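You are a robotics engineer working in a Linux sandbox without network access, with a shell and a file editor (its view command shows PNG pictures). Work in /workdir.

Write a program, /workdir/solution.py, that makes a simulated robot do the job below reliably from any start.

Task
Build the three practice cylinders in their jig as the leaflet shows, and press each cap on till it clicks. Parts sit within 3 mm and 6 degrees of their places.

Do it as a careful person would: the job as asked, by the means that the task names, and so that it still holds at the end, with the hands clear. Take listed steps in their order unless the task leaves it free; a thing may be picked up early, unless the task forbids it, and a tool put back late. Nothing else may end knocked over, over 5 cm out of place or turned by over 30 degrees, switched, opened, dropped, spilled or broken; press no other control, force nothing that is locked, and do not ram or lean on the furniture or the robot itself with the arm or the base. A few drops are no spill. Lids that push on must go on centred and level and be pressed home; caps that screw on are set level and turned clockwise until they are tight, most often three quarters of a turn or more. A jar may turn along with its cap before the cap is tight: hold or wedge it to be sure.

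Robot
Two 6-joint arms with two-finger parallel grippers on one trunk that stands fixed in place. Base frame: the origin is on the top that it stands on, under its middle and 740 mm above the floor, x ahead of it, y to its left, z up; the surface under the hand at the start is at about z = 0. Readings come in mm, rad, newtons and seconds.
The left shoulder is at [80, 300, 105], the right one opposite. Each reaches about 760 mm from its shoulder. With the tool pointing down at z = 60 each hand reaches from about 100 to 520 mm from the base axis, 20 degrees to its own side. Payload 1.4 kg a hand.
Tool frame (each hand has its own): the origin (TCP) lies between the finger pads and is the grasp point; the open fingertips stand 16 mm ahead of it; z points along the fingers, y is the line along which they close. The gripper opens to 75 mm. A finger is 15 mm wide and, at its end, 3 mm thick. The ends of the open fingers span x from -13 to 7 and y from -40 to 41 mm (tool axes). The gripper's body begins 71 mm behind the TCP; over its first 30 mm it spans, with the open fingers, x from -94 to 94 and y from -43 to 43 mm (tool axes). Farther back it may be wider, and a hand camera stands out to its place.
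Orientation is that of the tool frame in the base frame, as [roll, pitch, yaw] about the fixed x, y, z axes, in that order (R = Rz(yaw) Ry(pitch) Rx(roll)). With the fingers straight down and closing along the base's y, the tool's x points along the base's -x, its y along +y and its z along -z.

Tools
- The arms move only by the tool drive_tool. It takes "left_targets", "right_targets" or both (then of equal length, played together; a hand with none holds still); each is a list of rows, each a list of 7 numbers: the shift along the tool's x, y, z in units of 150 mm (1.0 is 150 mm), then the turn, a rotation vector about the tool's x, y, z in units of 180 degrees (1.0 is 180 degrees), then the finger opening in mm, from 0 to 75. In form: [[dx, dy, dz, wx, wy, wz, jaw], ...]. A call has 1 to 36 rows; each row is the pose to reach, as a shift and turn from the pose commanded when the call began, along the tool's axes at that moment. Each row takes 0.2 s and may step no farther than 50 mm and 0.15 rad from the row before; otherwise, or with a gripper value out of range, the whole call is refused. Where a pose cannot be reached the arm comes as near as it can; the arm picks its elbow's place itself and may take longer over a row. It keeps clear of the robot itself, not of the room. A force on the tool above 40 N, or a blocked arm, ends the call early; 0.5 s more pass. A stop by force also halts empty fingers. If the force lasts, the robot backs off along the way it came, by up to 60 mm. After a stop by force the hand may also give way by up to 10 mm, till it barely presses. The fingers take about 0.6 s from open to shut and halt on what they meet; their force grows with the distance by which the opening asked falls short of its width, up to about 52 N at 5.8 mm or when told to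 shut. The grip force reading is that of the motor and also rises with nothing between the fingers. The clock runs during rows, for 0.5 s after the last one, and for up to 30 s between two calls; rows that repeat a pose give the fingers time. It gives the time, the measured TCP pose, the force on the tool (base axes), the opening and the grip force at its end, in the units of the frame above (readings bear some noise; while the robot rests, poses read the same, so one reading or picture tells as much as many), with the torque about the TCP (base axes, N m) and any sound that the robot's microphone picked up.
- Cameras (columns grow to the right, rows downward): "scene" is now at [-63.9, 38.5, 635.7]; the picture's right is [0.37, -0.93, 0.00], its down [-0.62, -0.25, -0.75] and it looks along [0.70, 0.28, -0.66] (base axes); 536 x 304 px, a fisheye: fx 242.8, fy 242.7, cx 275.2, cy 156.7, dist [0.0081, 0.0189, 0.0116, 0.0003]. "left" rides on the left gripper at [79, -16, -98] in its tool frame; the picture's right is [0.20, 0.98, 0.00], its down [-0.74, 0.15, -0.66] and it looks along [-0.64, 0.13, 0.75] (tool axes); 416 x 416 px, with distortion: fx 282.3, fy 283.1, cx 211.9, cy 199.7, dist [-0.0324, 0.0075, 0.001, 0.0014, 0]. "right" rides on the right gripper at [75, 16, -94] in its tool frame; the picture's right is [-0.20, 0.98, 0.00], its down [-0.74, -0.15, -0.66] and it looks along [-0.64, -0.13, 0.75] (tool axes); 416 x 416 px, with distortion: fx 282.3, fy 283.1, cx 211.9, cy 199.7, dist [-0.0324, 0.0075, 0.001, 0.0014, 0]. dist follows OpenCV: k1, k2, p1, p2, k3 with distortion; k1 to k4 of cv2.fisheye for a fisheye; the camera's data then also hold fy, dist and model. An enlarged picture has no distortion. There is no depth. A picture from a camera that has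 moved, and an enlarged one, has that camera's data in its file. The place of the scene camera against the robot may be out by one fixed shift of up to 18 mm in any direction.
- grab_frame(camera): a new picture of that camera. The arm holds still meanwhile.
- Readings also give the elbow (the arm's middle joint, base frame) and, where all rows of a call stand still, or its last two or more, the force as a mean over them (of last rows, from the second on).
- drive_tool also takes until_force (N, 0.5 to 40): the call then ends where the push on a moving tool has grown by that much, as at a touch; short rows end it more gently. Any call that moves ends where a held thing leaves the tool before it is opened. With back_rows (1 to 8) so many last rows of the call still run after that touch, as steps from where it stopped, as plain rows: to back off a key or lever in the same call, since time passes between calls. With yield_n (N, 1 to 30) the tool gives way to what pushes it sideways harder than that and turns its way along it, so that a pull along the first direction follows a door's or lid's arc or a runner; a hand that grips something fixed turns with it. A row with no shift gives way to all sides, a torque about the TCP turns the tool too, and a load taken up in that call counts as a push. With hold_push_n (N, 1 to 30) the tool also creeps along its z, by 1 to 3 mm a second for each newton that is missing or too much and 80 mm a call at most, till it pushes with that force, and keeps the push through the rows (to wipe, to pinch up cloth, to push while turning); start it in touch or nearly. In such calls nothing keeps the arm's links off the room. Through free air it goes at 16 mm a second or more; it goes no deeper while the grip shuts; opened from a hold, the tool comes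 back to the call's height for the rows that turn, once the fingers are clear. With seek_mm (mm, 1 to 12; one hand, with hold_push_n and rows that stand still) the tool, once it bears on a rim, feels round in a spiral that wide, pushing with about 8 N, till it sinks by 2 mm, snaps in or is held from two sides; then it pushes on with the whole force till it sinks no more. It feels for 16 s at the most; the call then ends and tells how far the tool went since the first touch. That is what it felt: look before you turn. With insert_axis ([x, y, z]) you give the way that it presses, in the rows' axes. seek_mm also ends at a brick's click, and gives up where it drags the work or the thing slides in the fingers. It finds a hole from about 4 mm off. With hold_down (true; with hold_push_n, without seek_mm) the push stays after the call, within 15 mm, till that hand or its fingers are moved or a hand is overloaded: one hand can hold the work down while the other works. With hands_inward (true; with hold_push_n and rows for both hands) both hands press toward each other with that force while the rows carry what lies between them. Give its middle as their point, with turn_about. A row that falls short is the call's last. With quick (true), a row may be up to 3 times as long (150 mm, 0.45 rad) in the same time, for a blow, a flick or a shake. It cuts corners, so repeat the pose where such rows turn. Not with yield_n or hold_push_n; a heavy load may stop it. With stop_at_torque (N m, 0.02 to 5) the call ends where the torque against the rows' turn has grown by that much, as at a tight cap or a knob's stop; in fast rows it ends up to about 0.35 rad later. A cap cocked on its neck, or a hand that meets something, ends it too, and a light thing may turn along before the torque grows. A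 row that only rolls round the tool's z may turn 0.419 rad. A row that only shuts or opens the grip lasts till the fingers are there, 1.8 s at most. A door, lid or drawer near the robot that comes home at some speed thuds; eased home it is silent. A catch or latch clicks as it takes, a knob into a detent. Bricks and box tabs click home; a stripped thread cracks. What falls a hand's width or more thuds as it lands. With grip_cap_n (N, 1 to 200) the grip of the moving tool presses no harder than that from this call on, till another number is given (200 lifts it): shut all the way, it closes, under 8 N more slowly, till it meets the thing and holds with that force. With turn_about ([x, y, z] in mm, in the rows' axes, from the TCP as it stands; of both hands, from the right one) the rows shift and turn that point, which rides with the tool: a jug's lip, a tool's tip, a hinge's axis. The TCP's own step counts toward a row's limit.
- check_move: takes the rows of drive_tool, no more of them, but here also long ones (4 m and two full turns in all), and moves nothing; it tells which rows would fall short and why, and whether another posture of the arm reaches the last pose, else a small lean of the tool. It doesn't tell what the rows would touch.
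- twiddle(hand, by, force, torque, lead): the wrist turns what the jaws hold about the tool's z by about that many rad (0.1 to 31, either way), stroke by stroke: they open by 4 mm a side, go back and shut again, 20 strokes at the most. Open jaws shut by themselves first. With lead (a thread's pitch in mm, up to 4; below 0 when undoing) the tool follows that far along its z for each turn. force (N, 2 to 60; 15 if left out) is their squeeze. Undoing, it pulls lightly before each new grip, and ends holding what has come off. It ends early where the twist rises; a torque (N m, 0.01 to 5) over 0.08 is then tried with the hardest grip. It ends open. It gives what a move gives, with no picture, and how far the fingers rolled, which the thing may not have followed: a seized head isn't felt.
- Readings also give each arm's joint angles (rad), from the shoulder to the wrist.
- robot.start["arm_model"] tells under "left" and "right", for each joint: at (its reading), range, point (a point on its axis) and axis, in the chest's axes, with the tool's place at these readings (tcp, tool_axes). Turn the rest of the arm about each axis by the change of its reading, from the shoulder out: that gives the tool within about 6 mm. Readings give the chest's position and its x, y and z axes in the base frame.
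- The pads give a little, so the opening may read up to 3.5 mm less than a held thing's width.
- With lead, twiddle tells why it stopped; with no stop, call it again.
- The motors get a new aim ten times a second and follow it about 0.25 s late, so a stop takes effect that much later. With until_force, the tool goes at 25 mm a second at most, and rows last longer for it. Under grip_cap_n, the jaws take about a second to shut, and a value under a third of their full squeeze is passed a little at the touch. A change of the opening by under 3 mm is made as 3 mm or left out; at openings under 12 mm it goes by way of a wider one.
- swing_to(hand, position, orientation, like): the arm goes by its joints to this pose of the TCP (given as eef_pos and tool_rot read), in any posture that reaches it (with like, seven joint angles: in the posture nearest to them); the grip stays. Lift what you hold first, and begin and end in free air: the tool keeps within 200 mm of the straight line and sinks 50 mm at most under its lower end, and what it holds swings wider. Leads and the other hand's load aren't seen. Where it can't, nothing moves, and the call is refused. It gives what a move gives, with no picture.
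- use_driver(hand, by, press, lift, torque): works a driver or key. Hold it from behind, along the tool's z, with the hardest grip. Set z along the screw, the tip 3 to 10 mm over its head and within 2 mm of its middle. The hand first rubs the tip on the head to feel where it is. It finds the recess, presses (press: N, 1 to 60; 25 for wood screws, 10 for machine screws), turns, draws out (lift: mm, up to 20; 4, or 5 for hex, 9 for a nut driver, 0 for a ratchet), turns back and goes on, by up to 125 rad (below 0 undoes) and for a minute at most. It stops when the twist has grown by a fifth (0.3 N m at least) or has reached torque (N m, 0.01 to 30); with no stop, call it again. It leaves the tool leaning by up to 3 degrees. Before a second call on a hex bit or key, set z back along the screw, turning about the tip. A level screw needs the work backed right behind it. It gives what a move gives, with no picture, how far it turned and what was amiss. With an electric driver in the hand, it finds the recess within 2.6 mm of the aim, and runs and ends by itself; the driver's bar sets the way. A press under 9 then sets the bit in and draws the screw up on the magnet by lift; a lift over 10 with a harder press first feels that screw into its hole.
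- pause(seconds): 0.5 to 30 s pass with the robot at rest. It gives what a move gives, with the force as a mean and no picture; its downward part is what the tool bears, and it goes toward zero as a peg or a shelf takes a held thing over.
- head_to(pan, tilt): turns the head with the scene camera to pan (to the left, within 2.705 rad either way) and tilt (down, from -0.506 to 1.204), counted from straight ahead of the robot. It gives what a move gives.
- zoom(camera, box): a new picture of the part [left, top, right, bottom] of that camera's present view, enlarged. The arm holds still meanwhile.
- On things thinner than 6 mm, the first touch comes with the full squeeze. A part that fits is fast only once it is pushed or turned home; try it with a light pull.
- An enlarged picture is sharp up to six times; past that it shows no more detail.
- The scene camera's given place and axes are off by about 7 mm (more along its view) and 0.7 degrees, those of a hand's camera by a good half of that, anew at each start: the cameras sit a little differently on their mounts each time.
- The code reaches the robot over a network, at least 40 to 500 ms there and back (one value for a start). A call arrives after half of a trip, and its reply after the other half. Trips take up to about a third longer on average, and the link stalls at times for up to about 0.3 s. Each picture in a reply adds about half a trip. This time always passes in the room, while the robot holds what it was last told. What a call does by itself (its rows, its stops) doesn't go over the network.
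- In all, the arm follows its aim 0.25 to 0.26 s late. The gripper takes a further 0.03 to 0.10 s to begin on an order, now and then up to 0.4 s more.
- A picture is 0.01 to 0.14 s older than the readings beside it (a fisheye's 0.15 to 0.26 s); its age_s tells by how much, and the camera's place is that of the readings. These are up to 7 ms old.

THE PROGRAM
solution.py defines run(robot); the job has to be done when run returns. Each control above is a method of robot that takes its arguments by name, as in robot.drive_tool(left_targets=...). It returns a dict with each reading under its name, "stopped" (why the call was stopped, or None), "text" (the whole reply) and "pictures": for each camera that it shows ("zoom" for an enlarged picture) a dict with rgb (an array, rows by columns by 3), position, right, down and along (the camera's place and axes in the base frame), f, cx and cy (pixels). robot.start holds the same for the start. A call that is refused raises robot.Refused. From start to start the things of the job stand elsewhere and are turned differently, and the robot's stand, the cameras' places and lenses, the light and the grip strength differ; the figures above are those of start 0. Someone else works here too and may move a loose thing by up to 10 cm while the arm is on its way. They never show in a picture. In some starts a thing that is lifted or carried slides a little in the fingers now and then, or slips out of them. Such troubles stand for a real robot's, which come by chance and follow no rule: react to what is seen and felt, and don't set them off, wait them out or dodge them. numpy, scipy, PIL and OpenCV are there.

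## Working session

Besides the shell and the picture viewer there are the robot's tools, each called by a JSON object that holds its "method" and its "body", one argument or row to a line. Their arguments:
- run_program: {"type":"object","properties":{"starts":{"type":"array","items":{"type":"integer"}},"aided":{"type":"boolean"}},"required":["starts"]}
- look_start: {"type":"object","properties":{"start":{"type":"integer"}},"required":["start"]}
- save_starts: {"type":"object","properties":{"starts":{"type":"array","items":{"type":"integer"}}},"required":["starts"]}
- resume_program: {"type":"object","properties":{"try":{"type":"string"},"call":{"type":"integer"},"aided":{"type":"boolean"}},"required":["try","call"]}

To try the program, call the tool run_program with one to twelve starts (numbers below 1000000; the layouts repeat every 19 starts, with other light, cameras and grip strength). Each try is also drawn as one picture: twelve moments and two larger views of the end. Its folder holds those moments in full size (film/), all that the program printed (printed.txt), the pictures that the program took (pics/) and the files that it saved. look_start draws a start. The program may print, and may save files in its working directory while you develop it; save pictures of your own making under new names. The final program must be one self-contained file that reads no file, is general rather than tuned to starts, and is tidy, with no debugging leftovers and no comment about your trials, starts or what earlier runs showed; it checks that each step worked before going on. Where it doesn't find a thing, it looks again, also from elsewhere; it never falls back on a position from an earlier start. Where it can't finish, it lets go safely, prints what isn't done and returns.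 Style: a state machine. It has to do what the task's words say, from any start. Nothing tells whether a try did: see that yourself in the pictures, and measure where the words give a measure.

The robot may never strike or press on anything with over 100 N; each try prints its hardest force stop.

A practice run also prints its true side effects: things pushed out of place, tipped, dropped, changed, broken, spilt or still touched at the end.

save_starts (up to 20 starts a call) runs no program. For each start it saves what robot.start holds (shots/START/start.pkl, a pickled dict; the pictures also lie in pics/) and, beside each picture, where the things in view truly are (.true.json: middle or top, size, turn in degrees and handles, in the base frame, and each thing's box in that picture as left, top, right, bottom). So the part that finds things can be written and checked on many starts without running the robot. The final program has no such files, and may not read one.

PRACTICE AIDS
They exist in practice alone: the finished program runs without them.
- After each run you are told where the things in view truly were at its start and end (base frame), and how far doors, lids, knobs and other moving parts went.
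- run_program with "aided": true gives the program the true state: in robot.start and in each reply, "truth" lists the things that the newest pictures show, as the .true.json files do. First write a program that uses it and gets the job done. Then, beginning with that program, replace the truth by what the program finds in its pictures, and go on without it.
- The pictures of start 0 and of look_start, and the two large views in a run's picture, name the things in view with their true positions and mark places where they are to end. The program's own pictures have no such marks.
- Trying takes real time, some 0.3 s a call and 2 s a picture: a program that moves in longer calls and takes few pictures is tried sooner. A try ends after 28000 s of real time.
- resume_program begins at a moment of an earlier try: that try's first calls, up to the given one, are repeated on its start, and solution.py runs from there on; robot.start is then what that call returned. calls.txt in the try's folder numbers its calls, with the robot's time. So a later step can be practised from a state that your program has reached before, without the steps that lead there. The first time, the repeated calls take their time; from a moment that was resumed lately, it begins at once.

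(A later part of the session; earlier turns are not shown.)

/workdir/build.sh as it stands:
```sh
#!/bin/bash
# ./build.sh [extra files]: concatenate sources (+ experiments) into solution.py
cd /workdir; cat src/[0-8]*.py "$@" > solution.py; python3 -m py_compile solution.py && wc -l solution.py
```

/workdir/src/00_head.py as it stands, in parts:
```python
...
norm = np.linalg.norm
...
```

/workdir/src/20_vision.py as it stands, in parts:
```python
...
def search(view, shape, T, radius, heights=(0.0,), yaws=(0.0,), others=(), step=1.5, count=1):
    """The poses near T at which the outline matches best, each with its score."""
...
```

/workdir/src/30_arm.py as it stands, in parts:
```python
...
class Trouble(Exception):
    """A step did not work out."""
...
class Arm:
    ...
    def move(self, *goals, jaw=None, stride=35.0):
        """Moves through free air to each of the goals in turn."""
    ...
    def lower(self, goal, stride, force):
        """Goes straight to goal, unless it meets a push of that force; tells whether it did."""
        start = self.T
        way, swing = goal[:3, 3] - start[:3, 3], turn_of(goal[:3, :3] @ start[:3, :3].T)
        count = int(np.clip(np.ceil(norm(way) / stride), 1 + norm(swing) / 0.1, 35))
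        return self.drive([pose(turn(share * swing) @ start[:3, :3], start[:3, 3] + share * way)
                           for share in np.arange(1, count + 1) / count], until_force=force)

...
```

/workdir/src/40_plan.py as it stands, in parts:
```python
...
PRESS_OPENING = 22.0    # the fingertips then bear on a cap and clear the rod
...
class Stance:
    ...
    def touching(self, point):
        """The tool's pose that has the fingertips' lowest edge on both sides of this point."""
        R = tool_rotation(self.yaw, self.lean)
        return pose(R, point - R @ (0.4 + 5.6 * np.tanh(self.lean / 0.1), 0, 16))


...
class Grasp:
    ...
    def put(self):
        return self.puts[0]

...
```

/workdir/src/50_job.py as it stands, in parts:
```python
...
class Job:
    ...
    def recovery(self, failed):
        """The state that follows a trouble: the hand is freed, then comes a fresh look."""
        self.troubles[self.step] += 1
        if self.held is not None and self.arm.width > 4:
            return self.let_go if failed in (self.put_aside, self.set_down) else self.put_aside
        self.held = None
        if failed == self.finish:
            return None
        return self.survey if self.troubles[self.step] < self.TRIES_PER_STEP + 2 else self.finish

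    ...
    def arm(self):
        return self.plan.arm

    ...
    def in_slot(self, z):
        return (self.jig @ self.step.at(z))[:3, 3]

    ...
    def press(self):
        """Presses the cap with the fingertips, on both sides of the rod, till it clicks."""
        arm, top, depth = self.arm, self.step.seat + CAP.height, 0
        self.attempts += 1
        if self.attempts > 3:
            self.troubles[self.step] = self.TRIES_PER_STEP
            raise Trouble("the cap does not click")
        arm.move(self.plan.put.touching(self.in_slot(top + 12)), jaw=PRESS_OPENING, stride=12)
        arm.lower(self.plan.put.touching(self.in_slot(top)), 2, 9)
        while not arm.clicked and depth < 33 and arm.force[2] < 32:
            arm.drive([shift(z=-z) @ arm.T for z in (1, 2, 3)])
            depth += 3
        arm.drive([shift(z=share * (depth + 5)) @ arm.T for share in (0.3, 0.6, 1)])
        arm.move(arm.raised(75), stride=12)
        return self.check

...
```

{"method": "run_program", "body": {
  "starts": [60,61,63,64]
}}

```text
start 60: the program ran to its end; ended at 456 s after 381 calls; force stops 0; side effects: none; picture: runs/021_start60/film.png
truly, at the start (base frame, mm): cylinder housing middle [455.0, 162.0, 13.0], turned -173.0 degrees; small piston middle [256.0, -120.0, 19.0], turned 103.0 degrees; cylinder housing middle [424.0, -46.0, 13.0], turned 93.0 degrees; large piston middle [267.0, 109.0, 19.0], turned -18.0 degrees; cylinder housing middle [170.0, 197.0, 13.0], turned 91.0 degrees; large piston middle [120.0, 131.0, 19.0], turned 103.0 degrees; cylinder cap middle [440.0, -257.0, 7.0], turned -96.0 degrees; cylinder cap middle [467.0, -164.0, 7.0], turned 174.0 degrees; cylinder cap middle [315.0, -285.0, 7.0], turned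 55.0 degrees; blanking block middle [370.0, -436.0, 14.0], turned -90.0 degrees; seal plate middle [280.0, -434.0, 12.0], turned -90.0 degrees; solenoid valve middle [370.0, -494.0, 26.0], turned -90.0 degrees; valve coil middle [450.0, -500.0, 14.0], turned -90.0 degrees; valve coil middle [450.0, -560.0, 14.0], turned -90.0 degrees; seal plate middle [280.0, -546.0, 12.0], turned -90.0 degrees; solenoid valve middle [370.0, -610.0, 26.0], turned -90.0 degrees
truly, at the end (base frame, mm): cylinder housing middle [333.0, 30.0, 19.0], turned -152.0 degrees; cylinder housing middle [333.0, -40.0, 19.0], turned 64.0 degrees; cylinder housing middle [333.0, -110.0, 19.0], turned 15.0 degrees; large piston middle [332.0, -110.0, 28.0], turned 30.0 degrees; cylinder cap middle [333.0, -40.0, 34.0], turned -109.0 degrees; cylinder cap middle [333.0, 30.0, 34.0], turned 159.0 degrees; cylinder cap middle [333.0, -110.0, 34.0], turned 55.0 degrees; seal plate middle [280.0, -434.0, 12.0], turned -90.0 degrees; blanking block middle [370.0, -436.0, 14.0], turned -90.0 degrees; seal plate middle [280.0, -490.0, 12.0], turned -90.0 degrees; solenoid valve middle [370.0, -494.0, 26.0], turned -90.0 degrees; seal plate middle [280.0, -546.0, 12.0], turned -90.0 degrees; solenoid valve middle [370.0, -552.0, 26.0], turned -90.0 degrees; valve coil middle [450.0, -500.0, 14.0], turned -90.0 degrees; seal plate middle [280.0, -602.0, 12.0], turned -90.0 degrees; solenoid valve middle [370.0, -610.0, 26.0], turned -90.0 degrees
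Done: black housing of the black cylinder
Done: red housing of the red cylinder
Done: silver housing of the silver cylinder
Trouble in 'approach': the large piston is not where it was
Done: large piston of the red cylinder
Done: small piston of the black cylinder
Done: large piston of the silver cylinder
Done: spring of the black cylinder
Done: spring of the silver cylinder
Done: spring of the red cylinder
Done: cap of the black cylinder
Done: cap of the red cylinder
Done: cap of the silver cylinder
cpu 62

start 61: the program ran to its end; ended at 415 s after 351 calls; force stops 0; side effects: none; picture: runs/021_start61/film.png
truly, at the start (base frame, mm): cylinder housing middle [402.0, -21.0, 13.0], turned 144.0 degrees; small piston middle [218.0, 84.0, 19.0], turned 175.0 degrees; piston spring middle [400.0, -132.0, 6.0], turned 62.0 degrees; cylinder housing middle [234.0, -57.0, 13.0], turned 12.0 degrees; large piston middle [216.0, 182.0, 19.0], turned -37.0 degrees; cylinder housing middle [357.0, 113.0, 13.0], turned 158.0 degrees; large piston middle [496.0, 66.0, 19.0], turned 41.0 degrees; piston spring middle [460.0, -317.0, 6.0], turned -10.0 degrees; cylinder cap middle [477.0, -145.0, 7.0], turned 129.0 degrees; cylinder cap middle [281.0, -247.0, 7.0], turned 127.0 degrees; cylinder cap middle [451.0, -243.0, 7.0], turned -103.0 degrees; blanking block middle [370.0, -486.0, 14.0], turned -90.0 degrees; valve coil middle [450.0, -550.0, 14.0], turned -90.0 degrees; cylinder leaflet middle [664.0, -118.0, 133.0], turned -88.0 degrees; seal plate middle [280.0, -596.0, 12.0], turned -90.0 degrees; seal plate middle [280.0, -652.0, 12.0], turned -90.0 degrees
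truly, at the end (base frame, mm): cylinder housing middle [333.0, -19.0, 19.0], turned 100.0 degrees; small piston middle [333.0, -20.0, 28.0], turned -123.0 degrees; cylinder housing middle [333.0, -90.0, 19.0], turned -48.0 degrees; cylinder housing middle [333.0, -160.0, 19.0], turned 101.0 degrees; cylinder cap middle [333.0, -19.0, 34.0], turned 111.0 degrees; cylinder cap middle [333.0, -160.0, 34.0], turned 112.0 degrees; cylinder cap middle [333.0, -90.0, 34.0], turned -118.0 degrees; seal plate middle [280.0, -484.0, 12.0], turned -90.0 degrees; blanking block middle [370.0, -486.0, 14.0], turned -90.0 degrees; seal plate middle [280.0, -540.0, 12.0], turned -90.0 degrees; solenoid valve middle [370.0, -544.0, 26.0], turned -90.0 degrees; seal plate middle [280.0, -596.0, 12.0], turned -90.0 degrees; solenoid valve middle [370.0, -602.0, 26.0], turned -90.0 degrees; valve coil middle [450.0, -550.0, 14.0], turned -90.0 degrees; seal plate middle [280.0, -652.0, 12.0], turned -90.0 degrees; valve coil middle [450.0, -610.0, 14.0], turned -90.0 degrees
Done: red housing of the red cylinder
Done: black housing of the black cylinder
Done: silver housing of the silver cylinder
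Done: small piston of the black cylinder
Done: large piston of the red cylinder
Done: large piston of the silver cylinder
Done: spring of the red cylinder
Done: spring of the black cylinder
Done: spring of the silver cylinder
Done: cap of the silver cylinder
Done: cap of the red cylinder
Done: cap of the black cylinder
cpu 55

start 63: the program ran to its end; ended at 470 s after 374 calls; force stops 0; side effects: none; picture: runs/021_start63/film.png
truly, at the start (base frame, mm): cylinder housing middle [427.0, -67.0, 13.0], turned 3.0 degrees; small piston middle [403.0, 64.0, 19.0], turned -16.0 degrees; piston spring middle [485.0, -332.0, 6.0], turned -29.0 degrees; cylinder housing middle [379.0, -296.0, 13.0], turned -58.0 degrees; large piston middle [163.0, -56.0, 19.0], turned -179.0 degrees; cylinder housing middle [382.0, 206.0, 13.0], turned -115.0 degrees; large piston middle [481.0, 65.0, 19.0], turned -52.0 degrees; cylinder cap middle [223.0, -146.0, 7.0], turned 156.0 degrees; cylinder cap middle [224.0, -249.0, 7.0], turned 167.0 degrees; cylinder leaflet middle [671.0, -148.0, 133.0], turned -90.0 degrees; seal plate middle [280.0, -590.0, 12.0], turned -90.0 degrees; solenoid valve middle [370.0, -652.0, 26.0], turned -90.0 degrees; seal plate middle [280.0, -646.0, 12.0], turned -90.0 degrees; solenoid valve middle [370.0, -710.0, 26.0], turned -90.0 degrees; seal plate middle [280.0, -702.0, 12.0], turned -90.0 degrees
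truly, at the end (base frame, mm): cylinder housing middle [333.0, -70.0, 19.0], turned -27.0 degrees; small piston middle [333.0, -70.0, 28.0], turned 14.0 degrees; cylinder housing middle [333.0, -140.0, 19.0], turned -58.0 degrees; cylinder housing middle [332.0, -210.0, 19.0], turned 140.0 degrees; cylinder cap middle [332.0, -210.0, 34.0], turned 111.0 degrees; cylinder cap middle [333.0, -70.0, 34.0], turned -177.0 degrees; cylinder cap middle [333.0, -140.0, 34.0], turned -161.0 degrees; seal plate middle [280.0, -534.0, 12.0], turned -90.0 degrees; blanking block middle [370.0, -536.0, 14.0], turned -90.0 degrees; seal plate middle [280.0, -590.0, 12.0], turned -90.0 degrees; solenoid valve middle [370.0, -594.0, 26.0], turned -90.0 degrees; seal plate middle [280.0, -646.0, 12.0], turned -90.0 degrees; valve coil middle [450.0, -600.0, 14.0], turned -90.0 degrees; solenoid valve middle [370.0, -652.0, 26.0], turned -90.0 degrees
Done: black housing of the black cylinder
Done: red housing of the red cylinder
Done: silver housing of the silver cylinder
Done: large piston of the silver cylinder
Done: small piston of the black cylinder
Done: large piston of the red cylinder
Done: spring of the silver cylinder
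Done: spring of the black cylinder
Done: spring of the red cylinder
Done: cap of the red cylinder
Done: cap of the silver cylinder
Done: cap of the black cylinder
cpu 61

start 64: the program ran to its end; ended at 407 s after 376 calls; force stops 0; side effects: none; picture: runs/021_start64/film.png
truly, at the start (base frame, mm): cylinder housing middle [265.0, 218.0, 13.0], turned -10.0 degrees; small piston middle [181.0, 17.0, 19.0], turned 5.0 degrees; cylinder housing middle [413.0, 136.0, 13.0], turned -90.0 degrees; large piston middle [208.0, 62.0, 19.0], turned -39.0 degrees; cylinder housing middle [558.0, 282.0, 13.0], turned -146.0 degrees; large piston middle [481.0, 234.0, 19.0], turned -98.0 degrees; cylinder cap middle [324.0, -160.0, 7.0], turned 5.0 degrees; cylinder cap middle [250.0, -60.0, 7.0], turned 165.0 degrees; cylinder cap middle [158.0, -219.0, 7.0], turned -68.0 degrees; blanking block middle [370.0, -336.0, 14.0], turned -90.0 degrees; solenoid valve middle [370.0, -394.0, 26.0], turned -90.0 degrees; valve coil middle [450.0, -400.0, 14.0], turned -90.0 degrees; seal plate middle [280.0, -334.0, 12.0], turned -90.0 degrees; seal plate middle [280.0, -390.0, 12.0], turned -90.0 degrees; solenoid valve middle [370.0, -452.0, 26.0], turned -90.0 degrees; valve coil middle [450.0, -460.0, 14.0], turned -90.0 degrees
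truly, at the end (base frame, mm): cylinder housing middle [333.0, 130.0, 19.0], turned 36.0 degrees; cylinder housing middle [333.0, 60.0, 19.0], turned -60.0 degrees; large piston middle [333.0, -10.0, 28.0], turned 22.0 degrees; cylinder housing middle [333.0, -10.0, 19.0], turned -146.0 degrees; large piston middle [333.0, 60.0, 28.0], turned -99.0 degrees; cylinder cap middle [333.0, 60.0, 36.0], turned -26.0 degrees; cylinder cap middle [333.0, 130.0, 34.0], turned -105.0 degrees; cylinder cap middle [333.0, -10.0, 34.0], turned -69.0 degrees; seal plate middle [280.0, -390.0, 12.0], turned -90.0 degrees; seal plate middle [280.0, -334.0, 12.0], turned -90.0 degrees; seal plate middle [280.0, -446.0, 12.0], turned -90.0 degrees; solenoid valve middle [370.0, -394.0, 26.0], turned -90.0 degrees; blanking block middle [370.0, -336.0, 14.0], turned -90.0 degrees; solenoid valve middle [370.0, -452.0, 26.0], turned -90.0 degrees; seal plate middle [280.0, -502.0, 12.0], turned -90.0 degrees; solenoid valve middle [370.0, -510.0, 26.0], turned -90.0 degrees
Done: black housing of the black cylinder
Done: red housing of the red cylinder
Done: silver housing of the silver cylinder
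Done: large piston of the silver cylinder
Done: small piston of the black cylinder
Done: large piston of the red cylinder
Done: spring of the red cylinder
Done: spring of the black cylinder
Done: spring of the silver cylinder
Done: cap of the red cylinder
Done: cap of the black cylinder
Done: cap of the silver cylinder
cpu 63
```

```bash
cd /workdir; for r in runs/021_* ; do grep -E "is_at #[0-9]+ cap|snap|PRESS" $r/notes.txt | sed -E 's/.*is_at (#[0-9]+) cap sup ([0-9.]+).* d (\[[^]]*\]).*/\1 \3/; s/.*mv ([a-z\/]+) .*snap.*/SNAP(\1)/; s/.*PRESS/P/' | tr '\n' ' '; echo; done; n=$(grep -n "cap of the red" runs/021_start64/notes.txt | head -1 | cut -d: -f1); sed -n "$((n+22)),$((n+52))p" runs/021_start64/notes.txt | cut -c1-170
```

```text
#122 [1.8 0.4 1.5] P SNAP(press) #124 [ 1.7  0.4 -0.2] #133 [1.1 0.4 1.5] P SNAP(press) #135 [0.9 0.3 0.2] #145 [1.1 0.2 1.5] P SNAP(press) #147 [0.8 0.  0.3] 
#105 [ 1.4 -0.1  1.7] P SNAP(press) #107 [ 1.4 -0.2  0.5] #118 [ 1.1 -0.2  1.6] P SNAP(press) #120 [1.  0.  0.3] #130 [1.6 0.3 1.4] P SNAP(press) #132 [1.7 0.5 0.2] 
#113 [0.9 0.  1.6] P SNAP(press) #115 [ 0.8 -0.1  0.3] #124 [0.7 0.5 1.5] P SNAP(press) #126 [0.4 0.3 0.4] #136 [ 1.4 -0.5  1.4] P SNAP(press) #138 [ 0.9 -0.2  0.3] 
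#117 [1.2 0.2 1.5] P SNAP(press) #119 [1.2 0.1 1.5] #131 [0.8 0.1 1.3] P SNAP(press) #133 [ 0.6 -0.1  0.4] #143 [1.  0.3 1.7] P SNAP(press) #145 [0.5 0.  0.3] 
[298]   fit #113 jig sup 0.96 265 d [0.2 0.2 0.7]
[298]   fit #113 cap sup 1.00 78 d [-0.1 -0.1 -0.2]
[298]   foot [ 0.3 -2.3 48.9] tilt [0.2 0.6] F [4.  5.2 0.4] steady True off [ 5.4 -6.9  4.1]
[300]    mv hover/move 4 err [ 0.3 -0.1 -0.9] F [ 3.3  4.5 -0.1] w 38.80  
[300]   fit #114 jig sup 0.96 275 d [-0.2  0.5  0.1]
[300]   fit #114 cap sup 1.00 78 d [-0.1 -0.1 -0.2]
[300]   foot [ 0.4 -0.7 49.9] tilt [0.  0.1] F [ 3.3  4.5 -0.1] steady True off [ 5.2 -6.4  4.3]
[300] INSERT
[302]    mv insert/lower 10 err [-0.6 -0.2  1.3] F [3.8 4.3 1.6] w 38.80  
[302]   fit #115 jig sup 0.93 270 d [-0.5  0.6  0.2]
[302]   fit #115 cap sup 0.99 78 d [-0.1 -0.1 -0.2]
[302]   foot [ 0.3 -1.1 32.1] tilt [0.4 0. ] F [3.8 4.3 1.6] steady True off [ 4.4 -5.9  4.5]
[302] RELEASE
[304]    mv release/grip 1 err [ 0.3 -0.1 -0.4] F [4.  3.7 0.7] w 48.60  
[304]    mv release/move 2 err [1.6 1.1 2. ] F [-4.3 -7.4 -2.6] w 48.60  
[304] CHECK
[305]    mv check/move 1 err [ 0.2 -0.1  0. ] F [-4.3 -4.5 -1.8] w 74.50  
[305]   fit #116 jig sup 0.97 263 d [ 0.7 -1.3 -1. ]
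[305]  locate is_at #117 cap sup 0.98 cl 0.69 102 d [1.2 0.2 1.5] tilt [0.  0.1] blue
[305] PRESS
[307]    mv press/move 1 err [-1.9  0.2  0.4] F [-3.7 -4.1 -0.6] w 22.40  
[309]    mv press/lower 7 err [-1.3  0.4  3. ] F [-1.2 -2.   0.6] w 22.40 stopped in row 7 (right hand): the force on the tool changed by as much as was asked; the comman
[311]    mv press 3 err [ 0.3 -0.2  2.5] F [2.6 4.6 7.1] w 22.40  ['heard: snap']
[312]    mv press 3 err [-0.5  0.  -2.4] F [-2.  -2.7 -1.8] w 22.40  
[313]    mv press/move 1 err [ 0.5 -0.3  0.7] F [-1.8 -1.2 -1. ] w 22.40  
[313] CHECK
[314]    mv check/move 1 err [ 0.1 -0.4 -1.2] F [2.2 3.8 0.4] w 75.10  
[314]   fit #118 jig sup 0.96 286 d [-0.1  0.1  0.5]
[314]  locate is_at #119 cap sup 1.00 cl 0.70 101 d [1.2 0.1 1.5] tilt [-0.1  0.2] blue
[314] CHOOSE
[314] ===== cap of the black cylinder [246.3 -51.9] left [ 10.  -89.6   0.4] 0.00 cost 0.13 spot None
```

```bash
cd /workdir && grep -n -E " 30[5-9]\.| 31[0-2]\." runs/021_start64/calls.txt; cat > exp.py <<'EOF'


def run(robot):
    st = robot.start
    rot = Rotation.from_euler("xyz", st["right_tool_rot"]).as_matrix()
    down = rot.T @ np.array([0, 0, -1.0])
    def go(zs, jaw, **k):
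        r = robot.drive_tool(right_targets=[[*(down * z / 150), 0, 0, 0, jaw] for z in zs], **k)
        t = robot.zoom(camera="right", box=[0, 0, 416, 416])
        caps = [(x["centre"][2], x["tilt"], x["foot_top_z"]) for x in t.get("truth", []) if abs(x["centre"][0] - 333) < 9 and abs(x["centre"][1] - 60) < 9 and "cap" in x["name"]]
        print(np.round(r["right_eef_pos"], 1), r["right_wrist_force"], [l for l in r["text"].split("\n") if "heard" in l], caps)
        return r
    r = go([2, 4, 6], 22)
    for k in range(24):
        r = go([0.4, 0.8], 22)
        if r["right_wrist_force"][2] > 25: break
    go([-5, -10, -20, -30], 22)
EOF
./build.sh exp.py
```

```text
289:289 305.3 s drive_tool
290:290 305.4 s zoom
291:291 305.6 s zoom
292:292 307.2 s drive_tool
293:293 309.4 s drive_tool
294:294 310.8 s drive_tool
295:295 312.0 s drive_tool
296:296 312.8 s drive_tool
1615 solution.py
```

{"method": "resume_program", "body": {
  "try": "021_start64",
  "call": 292,
  "aided": true
}}

```text
start 64: the program ran to its end; ended at 338 s after 52 calls; force stops 0; side effects: none; picture: runs/022_start64/film.png
truly, at the start (base frame, mm): cylinder housing middle [265.0, 218.0, 13.0], turned -10.0 degrees; small piston middle [181.0, 17.0, 19.0], turned 5.0 degrees; cylinder housing middle [413.0, 136.0, 13.0], turned -90.0 degrees; large piston middle [208.0, 62.0, 19.0], turned -39.0 degrees; cylinder housing middle [558.0, 282.0, 13.0], turned -146.0 degrees; large piston middle [481.0, 234.0, 19.0], turned -98.0 degrees; cylinder cap middle [324.0, -160.0, 7.0], turned 5.0 degrees; cylinder cap middle [250.0, -60.0, 7.0], turned 165.0 degrees; cylinder cap middle [158.0, -219.0, 7.0], turned -68.0 degrees; blanking block middle [370.0,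 -336.0, 14.0], turned -90.0 degrees; solenoid valve middle [370.0, -394.0, 26.0], turned -90.0 degrees; valve coil middle [450.0, -400.0, 14.0], turned -90.0 degrees; seal plate middle [280.0, -334.0, 12.0], turned -90.0 degrees; seal plate middle [280.0, -390.0, 12.0], turned -90.0 degrees; solenoid valve middle [370.0, -452.0, 26.0], turned -90.0 degrees; valve coil middle [450.0, -460.0, 14.0], turned -90.0 degrees
truly, at the end (base frame, mm): cylinder housing middle [333.0, 130.0, 19.0], turned 35.0 degrees; small piston middle [332.0, 129.0, 28.0], turned 81.0 degrees; piston spring middle [333.0, -10.0, 21.0], turned 133.0 degrees; cylinder housing middle [333.0, 60.0, 19.0], turned -60.0 degrees; large piston middle [333.0, -10.0, 28.0], turned 22.0 degrees; piston spring middle [331.0, 130.0, 21.0], turned 17.0 degrees; cylinder housing middle [333.0, -10.0, 19.0], turned -146.0 degrees; large piston middle [333.0, 60.0, 28.0], turned -99.0 degrees; cylinder cap middle [333.0, 60.0, 34.0], turned -26.0 degrees; cylinder cap middle [250.0, -60.0, 7.0], turned 165.0 degrees; cylinder cap middle [158.0, -219.0, 7.0], turned -68.0 degrees; cylinder leaflet middle [662.0, 5.0, 133.0], turned -88.0 degrees
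[333.   61.5  66.8] [-1.3, -1.3, 0.2] [] [(36.0, 0, [29.0, 42.0])]
[333.   61.5  66.8] [-0.3, -1.4, 0.4] [] [(36.0, 0, [29.0, 42.0])]
[332.5  61.4  65. ] [1.2, 1.7, 2.0] [] [(36.0, 0, [29.0, 42.0])]
[333.   60.9  63.9] [1.5, 2.0, 0.9] [] [(36.0, 0, [29.0, 42.0])]
[333.5  61.7  64.4] [-3.6, -3.5, 0.2] [] [(36.0, 0, [29.0, 42.0])]
[333.3  61.7  63.7] [2.8, 3.8, 4.3] [] [(35.0, 0, [29.0, 42.0])]
[333.2  61.7  63.4] [2.3, 3.5, 6.5] [] [(35.0, 0, [29.0, 42.0])]
[333.2  61.6  63.4] [2.2, 3.5, 5.3] [] [(35.0, 0, [29.0, 42.0])]
[333.5  61.4  63.2] [1.7, 2.3, 5.2] [] [(35.0, 0, [29.0, 42.0])]
[333.2  61.4  62.6] [-2.5, -3.7, 4.6] [] [(35.0, 0, [29.0, 42.0])]
[333.2  61.5  62.7] [-2.2, -3.4, 5.1] [] [(35.0, 0, [29.0, 42.0])]
[333.3  61.4  62.4] [0.7, 1.9, 8.5] [] [(35.0, 0, [28.0, 42.0])]
[333.2  61.6  62.1] [2.4, 3.9, 11.5] [] [(35.0, 1, [28.0, 42.0])]
[333.2  61.6  62.1] [2.2, 2.5, 11.1] [] [(35.0, 1, [28.0, 42.0])]
[333.4  61.6  62. ] [2.3, 3.6, 11.6] [] [(35.0, 1, [28.0, 42.0])]
[333.1  61.8  61.7] [-3.2, -4.3, 8.8] [] [(35.0, 1, [28.0, 42.0])]
[332.3  61.9  61.2] [2.3, 1.1, 13.9] [] [(35.0, 1, [28.0, 42.0])]
[332.4  61.9  60.7] [1.1, 0.3, 13.8] [] [(35.0, 2, [27.0, 43.0])]
[332.3  62.   60.7] [0.5, 0.6, 14.1] [] [(35.0, 2, [27.0, 43.0])]
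[332.3  62.2  60.8] [1.0, 1.5, 14.7] [] [(35.0, 2, [27.0, 43.0])]
[332.2  61.9  59.9] [-1.4, -1.0, 14.8] ['heard: snap'] [(34.0, 0, [27.0, 41.0])]
[332.5  61.6  59.6] [1.2, 2.1, 17.9] [] [(34.0, 1, [27.0, 41.0])]
[332.2  61.7  59.6] [1.2, 0.6, 18.1] [] [(34.0, 1, [27.0, 41.0])]
[332.   62.4  59.3] [-1.8, -4.1, 16.8] [] [(34.0, 0, [27.0, 41.0])]
[332.   62.4  59.3] [-1.7, -3.5, 18.0] [] [(34.0, 1, [27.0, 41.0])]
[333.8  62.7  77. ] [-4.7, -6.9, -2.1] [] [(34.0, 0, [28.0, 41.0])]
```

```bash
cd /workdir && cut -c1-220 runs/022_start64/printed.txt | head -12
```

```text
[333.   61.5  66.8] [-1.3, -1.3, 0.2] [] [(36.0, 0, [29.0, 42.0])]
[333.   61.5  66.8] [-0.3, -1.4, 0.4] [] [(36.0, 0, [29.0, 42.0])]
[332.5  61.4  65. ] [1.2, 1.7, 2.0] [] [(36.0, 0, [29.0, 42.0])]
[333.   60.9  63.9] [1.5, 2.0, 0.9] [] [(36.0, 0, [29.0, 42.0])]
[333.5  61.7  64.4] [-3.6, -3.5, 0.2] [] [(36.0, 0, [29.0, 42.0])]
[333.3  61.7  63.7] [2.8, 3.8, 4.3] [] [(35.0, 0, [29.0, 42.0])]
[333.2  61.7  63.4] [2.3, 3.5, 6.5] [] [(35.0, 0, [29.0, 42.0])]
[333.2  61.6  63.4] [2.2, 3.5, 5.3] [] [(35.0, 0, [29.0, 42.0])]
[333.5  61.4  63.2] [1.7, 2.3, 5.2] [] [(35.0, 0, [29.0, 42.0])]
[333.2  61.4  62.6] [-2.5, -3.7, 4.6] [] [(35.0, 0, [29.0, 42.0])]
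[333.2  61.5  62.7] [-2.2, -3.4, 5.1] [] [(35.0, 0, [29.0, 42.0])]
[333.3  61.4  62.4] [0.7, 1.9, 8.5] [] [(35.0, 0, [28.0, 42.0])]
```

```bash
cd /workdir && cat > dev/slides.py <<'EOF'
import re,glob,sys,numpy as np
for f in sorted(glob.glob('runs/*/notes.txt')):
    if len(sys.argv)>1 and f[5:8]<sys.argv[1]: continue
    out=[]
    for l in open(f):
        m=re.search(r'locate measure_held (#\d+) (.*) sup ([\d.]+) .* d \[([^]]*)\] tilt \[([^]]*)\]',l)
        if m:
            d=np.array(m[4].split(),float);t=np.array(m[5].split(),float)
            if np.linalg.norm(d)>3.3 or np.linalg.norm(t)>4.5 or float(m[3])<0.7: out.append(f'{m[1]} {m[2][-7:]} s{m[3]} d{d.round(0).astype(int).tolist()} t{t.round(0).astype(int).tolist()}'.replace(', ',','))
        if 'steady False' in l: out.append('UNSTEADY')
        if 'left the tool' in l and 'mv' in l: out.append('DROP')
    if out: print(f[5:-10],'; '.join(out)[:260])
EOF
python3 dev/slides.py 014
```

```text
014_start43 UNSTEADY; UNSTEADY; UNSTEADY; UNSTEADY; UNSTEADY; UNSTEADY; UNSTEADY; UNSTEADY; UNSTEADY; UNSTEADY; UNSTEADY; UNSTEADY; UNSTEADY; UNSTEADY; UNSTEADY; UNSTEADY; UNSTEADY; UNSTEADY; UNSTEADY; UNSTEADY; UNSTEADY; UNSTEADY; UNSTEADY; UNSTEADY; UNSTEADY; UNSTEADY; 
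014_start51 UNSTEADY; UNSTEADY; UNSTEADY; UNSTEADY; UNSTEADY; UNSTEADY; UNSTEADY; UNSTEADY; UNSTEADY; UNSTEADY; UNSTEADY; UNSTEADY; UNSTEADY; UNSTEADY; UNSTEADY; UNSTEADY; UNSTEADY; UNSTEADY; UNSTEADY
014_start52 UNSTEADY; UNSTEADY; UNSTEADY; UNSTEADY; UNSTEADY; UNSTEADY; UNSTEADY
014_start55 #33 housing s0.96 d[1,-1,3] t[0,0]; UNSTEADY; UNSTEADY; UNSTEADY
016_start42 UNSTEADY; UNSTEADY; UNSTEADY
016_start44 #37 housing s0.85 d[-1,0,4] t[-2,0]; UNSTEADY; UNSTEADY; UNSTEADY; UNSTEADY; UNSTEADY
016_start45 UNSTEADY; UNSTEADY; UNSTEADY
016_start47 #22 housing s0.94 d[-2,3,-1] t[0,0]; UNSTEADY; UNSTEADY; UNSTEADY
016_start48 UNSTEADY; UNSTEADY
016_start70 UNSTEADY; UNSTEADY; UNSTEADY
016_start71 UNSTEADY; UNSTEADY; UNSTEADY; UNSTEADY
017_start49 UNSTEADY; #43 housing s0.72 d[-1,0,4] t[0,0]; UNSTEADY; UNSTEADY; UNSTEADY; UNSTEADY
017_start50 #32 housing s0.74 d[-1,0,4] t[-1,0]; UNSTEADY; UNSTEADY; UNSTEADY; UNSTEADY
017_start53 UNSTEADY; UNSTEADY; UNSTEADY
017_start54 UNSTEADY; UNSTEADY; UNSTEADY; UNSTEADY; #174 cap s0.93 d[-5,-1,5] t[-3,1]
017_start56 UNSTEADY; UNSTEADY; UNSTEADY
017_start57 UNSTEADY; UNSTEADY; UNSTEADY
017_start58 UNSTEADY; UNSTEADY; #66  piston s0.82 d[0,0,1] t[-5,2]; UNSTEADY
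017_start59 UNSTEADY; UNSTEADY; UNSTEADY; UNSTEADY
017_start62 UNSTEADY; UNSTEADY; UNSTEADY; UNSTEADY; UNSTEADY; UNSTEADY; UNSTEADY; UNSTEADY; UNSTEADY; UNSTEADY
017_start65 UNSTEADY; UNSTEADY; UNSTEADY
017_start66 UNSTEADY; UNSTEADY; UNSTEADY; UNSTEADY
017_start67 UNSTEADY; UNSTEADY; UNSTEADY; UNSTEADY
018_start46 UNSTEADY; UNSTEADY; UNSTEADY
018_start48 DROP; UNSTEADY; UNSTEADY; UNSTEADY
018_start54 UNSTEADY; UNSTEADY; UNSTEADY
018_start66 UNSTEADY; UNSTEADY; UNSTEADY
021_start60 UNSTEADY; UNSTEADY; UNSTEADY
021_start61 UNSTEADY; UNSTEADY; UNSTEADY
021_start63 UNSTEADY; UNSTEADY; UNSTEADY
021_start64 UNSTEADY; UNSTEADY; UNSTEADY; UNSTEADY
```

```bash
cd /workdir && n=$(grep -n "left the tool" runs/018_start48/notes.txt | head -1 | cut -d: -f1); sed -n "$((n-12)),$((n+18))p" runs/018_start48/notes.txt | cut -c1-200
```

```text
[112] APPROACH
[117]    mv approach/move 15 err [ 3.   0.9 -0.3] F [-0.5  1.   1.7] w 74.90  
[117]  parts approach #31 [('silver housing', 368, 148, 0.48), ('small piston', 427, 233, 0.32), ('spring', 404, -53, 0.27)]
[121]    mv approach/move 1 err [1.2 0.5 0.7] F [-3.1  2.1 -1.3] w 57.90  
[121]  restance silver housing of the silver cylinder [368.5 147.6] left [ 10.  -30.2 -60.2] 0.00 cost 0.02 spot [230.  40.   0.]
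[121] GRASP
[121]  locate grasp #32 silver housing sup 0.97 cl 0.77 212 d [ 0.9 -1.5  0.9] tilt [-4.   2.6] silver
[123]    mv grasp/move 2 err [-0.5  0.8 -0.1] F [ 4.8 -1.8  1. ] w 57.90  
[123]  locate grasp #33 silver housing sup 0.96 cl 0.75 212 d [-0.2  0.1  2. ] tilt [-1.4  1. ] silver
[126]    mv grasp/lower 5 err [-0.5  0.   0.4] F [ 4.2 -3.1  0.4] w 57.90  
[128]    mv grasp/grip 1 err [ 0.8 -0.1  0. ] F [ 1.4 -1.   2.7] w 38.10  
[128] CARRY
[130]    mv carry/move 4 err [-0.  -0.6 -3.5] F [-0.3 -0.2 -1.7] w 0.00 stopped in row 4 (left hand): the held thing left the tool; the commanded pose is now the measured one 
[130] !! carry Trouble('the left arm stopped: stopped in row 4 (left hand): the held thing left the tool; the commanded pose is now the measured one')
[130] SURVEY
[133]    mv park/move 15 err [ 1.1 -0.9  0. ] F [ 1.4 -0.6  2.5] w 0.00  
[133]  parts survey #41 [('cap', 457, -239, 0.79), ('cap', 486, -365, 0.75), ('cap', 196, -256, 0.73), ('large piston', 266, 119, 0.72), ('large piston', 415, -145, 0.67), ('spring', 210, -392, 0.58),
[133] CHOOSE
[133] ===== silver housing of the silver cylinder [368.2 146.9] left [ 10.  -30.2 -60.2] 0.00 cost 0.02 spot [190. 100.   0.]
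[133] REHEARSE
[133] APPROACH
[156]    mv approach/move 15 err [-0.1 -0.7  2.4] F [-3.4  0.7 -0.4] w 74.60  
[156]  parts approach #42 [('silver housing', 368, 147, 0.62), ('spring', 396, -38, 0.55), ('small piston', 425, 234, 0.4)]
[159]    mv approach/move 1 err [-1.1  1.   0.1] F [ 2.1 -0.4  0.5] w 57.60  
[159]  restance silver housing of the silver cylinder [368.2 146.9] left [ 10.  -30.2 -60.2] 0.00 cost 0.02 spot [190. 100.   0.]
[159] GRASP
[159]  locate grasp #43 silver housing sup 0.98 cl 0.78 213 d [-0.4  0.   0.4] tilt [-0.4  0.2] silver
[162]    mv grasp/move 2 err [ 0.3  0.7 -0.1] F [0.5 0.7 1.8] w 57.60  
[162]  locate grasp #44 silver housing sup 0.96 cl 0.76 213 d [0.1 0.4 0.2] tilt [-0.1 -0. ] silver
[165]    mv grasp/lower 5 err [ 0.4 -0.3 -0.8] F [0.6 0.5 1.3] w 57.60  
[166]    mv grasp/grip 1 err [ 0.8  0.6 -0.8] F [ 1.4 -1.1  1.2] w 38.10  
```

```bash
cd /workdir && python3 - <<'EOF'
p='src/50_job.py';s=open(p).read()
s=s.replace('''        arm.move(self.plan.put.touching(self.in_slot(top + 12)), jaw=PRESS_OPENING, stride=12)
        arm.lower(self.plan.put.touching(self.in_slot(top)), 2, 9)
''','''        arm.move(self.plan.put.touching(self.in_slot(top + 12)), jaw=PRESS_OPENING, stride=12)
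        arm.move(self.plan.put.touching(self.in_slot(top + 4)), stride=3)
''')
s=s.replace('''            return self.let_go if failed in (self.put_aside, self.set_down) else self.put_aside
        self.held = None
''','''            return self.let_go if failed in (self.put_aside, self.set_down) else self.put_aside
        self.held = None
        if failed in (self.align, self.insert):
            return self.release
''')
open(p,'w').write(s)
EOF
./build.sh dbg.py
cat > dev/summ.py <<'EOF'
"""short summary of notable events in runs"""
import re,glob,sys,numpy as np
for f in sorted(glob.glob(f'runs/{sys.argv[1]}*/notes.txt')):
    out=[];state=''
    for l in open(f):
        w=l.split()
        if len(w)==2 and w[1].isupper(): state=w[1]
        m=re.search(r'locate measure_held (#\d+) (.*) sup ([\d.]+) .* d \[([^]]*)\] tilt \[([^]]*)\]',l)
        if m:
            d=np.array(m[4].split(),float);t=np.array(m[5].split(),float)
            if np.linalg.norm(d)>4.2 or np.linalg.norm(t)>4.5 or float(m[3])<0.7: out.append(f'held{m[1]} {m[2][-7:]} s{m[3]} d{d.round(0).astype(int).tolist()} t{t.round(0).astype(int).tolist()}'.replace(', ',','))
        if 'steady False' in l and state=='ALIGN': out.append('unsteady'+w[0])
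        if 'left the tool' in l and ' mv ' in l: out.append('DROP'+w[0])
        if 'snap' in l and ' mv press 3' not in l: out.append('oddsnap'+w[0])
        if state in('SWEEP','PUT_ASIDE') and len(w)==2: out.append(state+w[0])
        if ' !! ' in l and not re.search('not where it was',l): out.append(w[0]+w[2]+':'+l.split('Trouble(')[-1][1:40])
    txt=open(f).read()
    out.append(f"ins{txt.count('] INSERT')} press{txt.count('] PRESS')} relay{txt.count('] SET_DOWN')} surveys{txt.count('] SURVEY')}")
    print(f[5:-10],'; '.join(out)[:400])
EOF
```

```text
1655 solution.py
```

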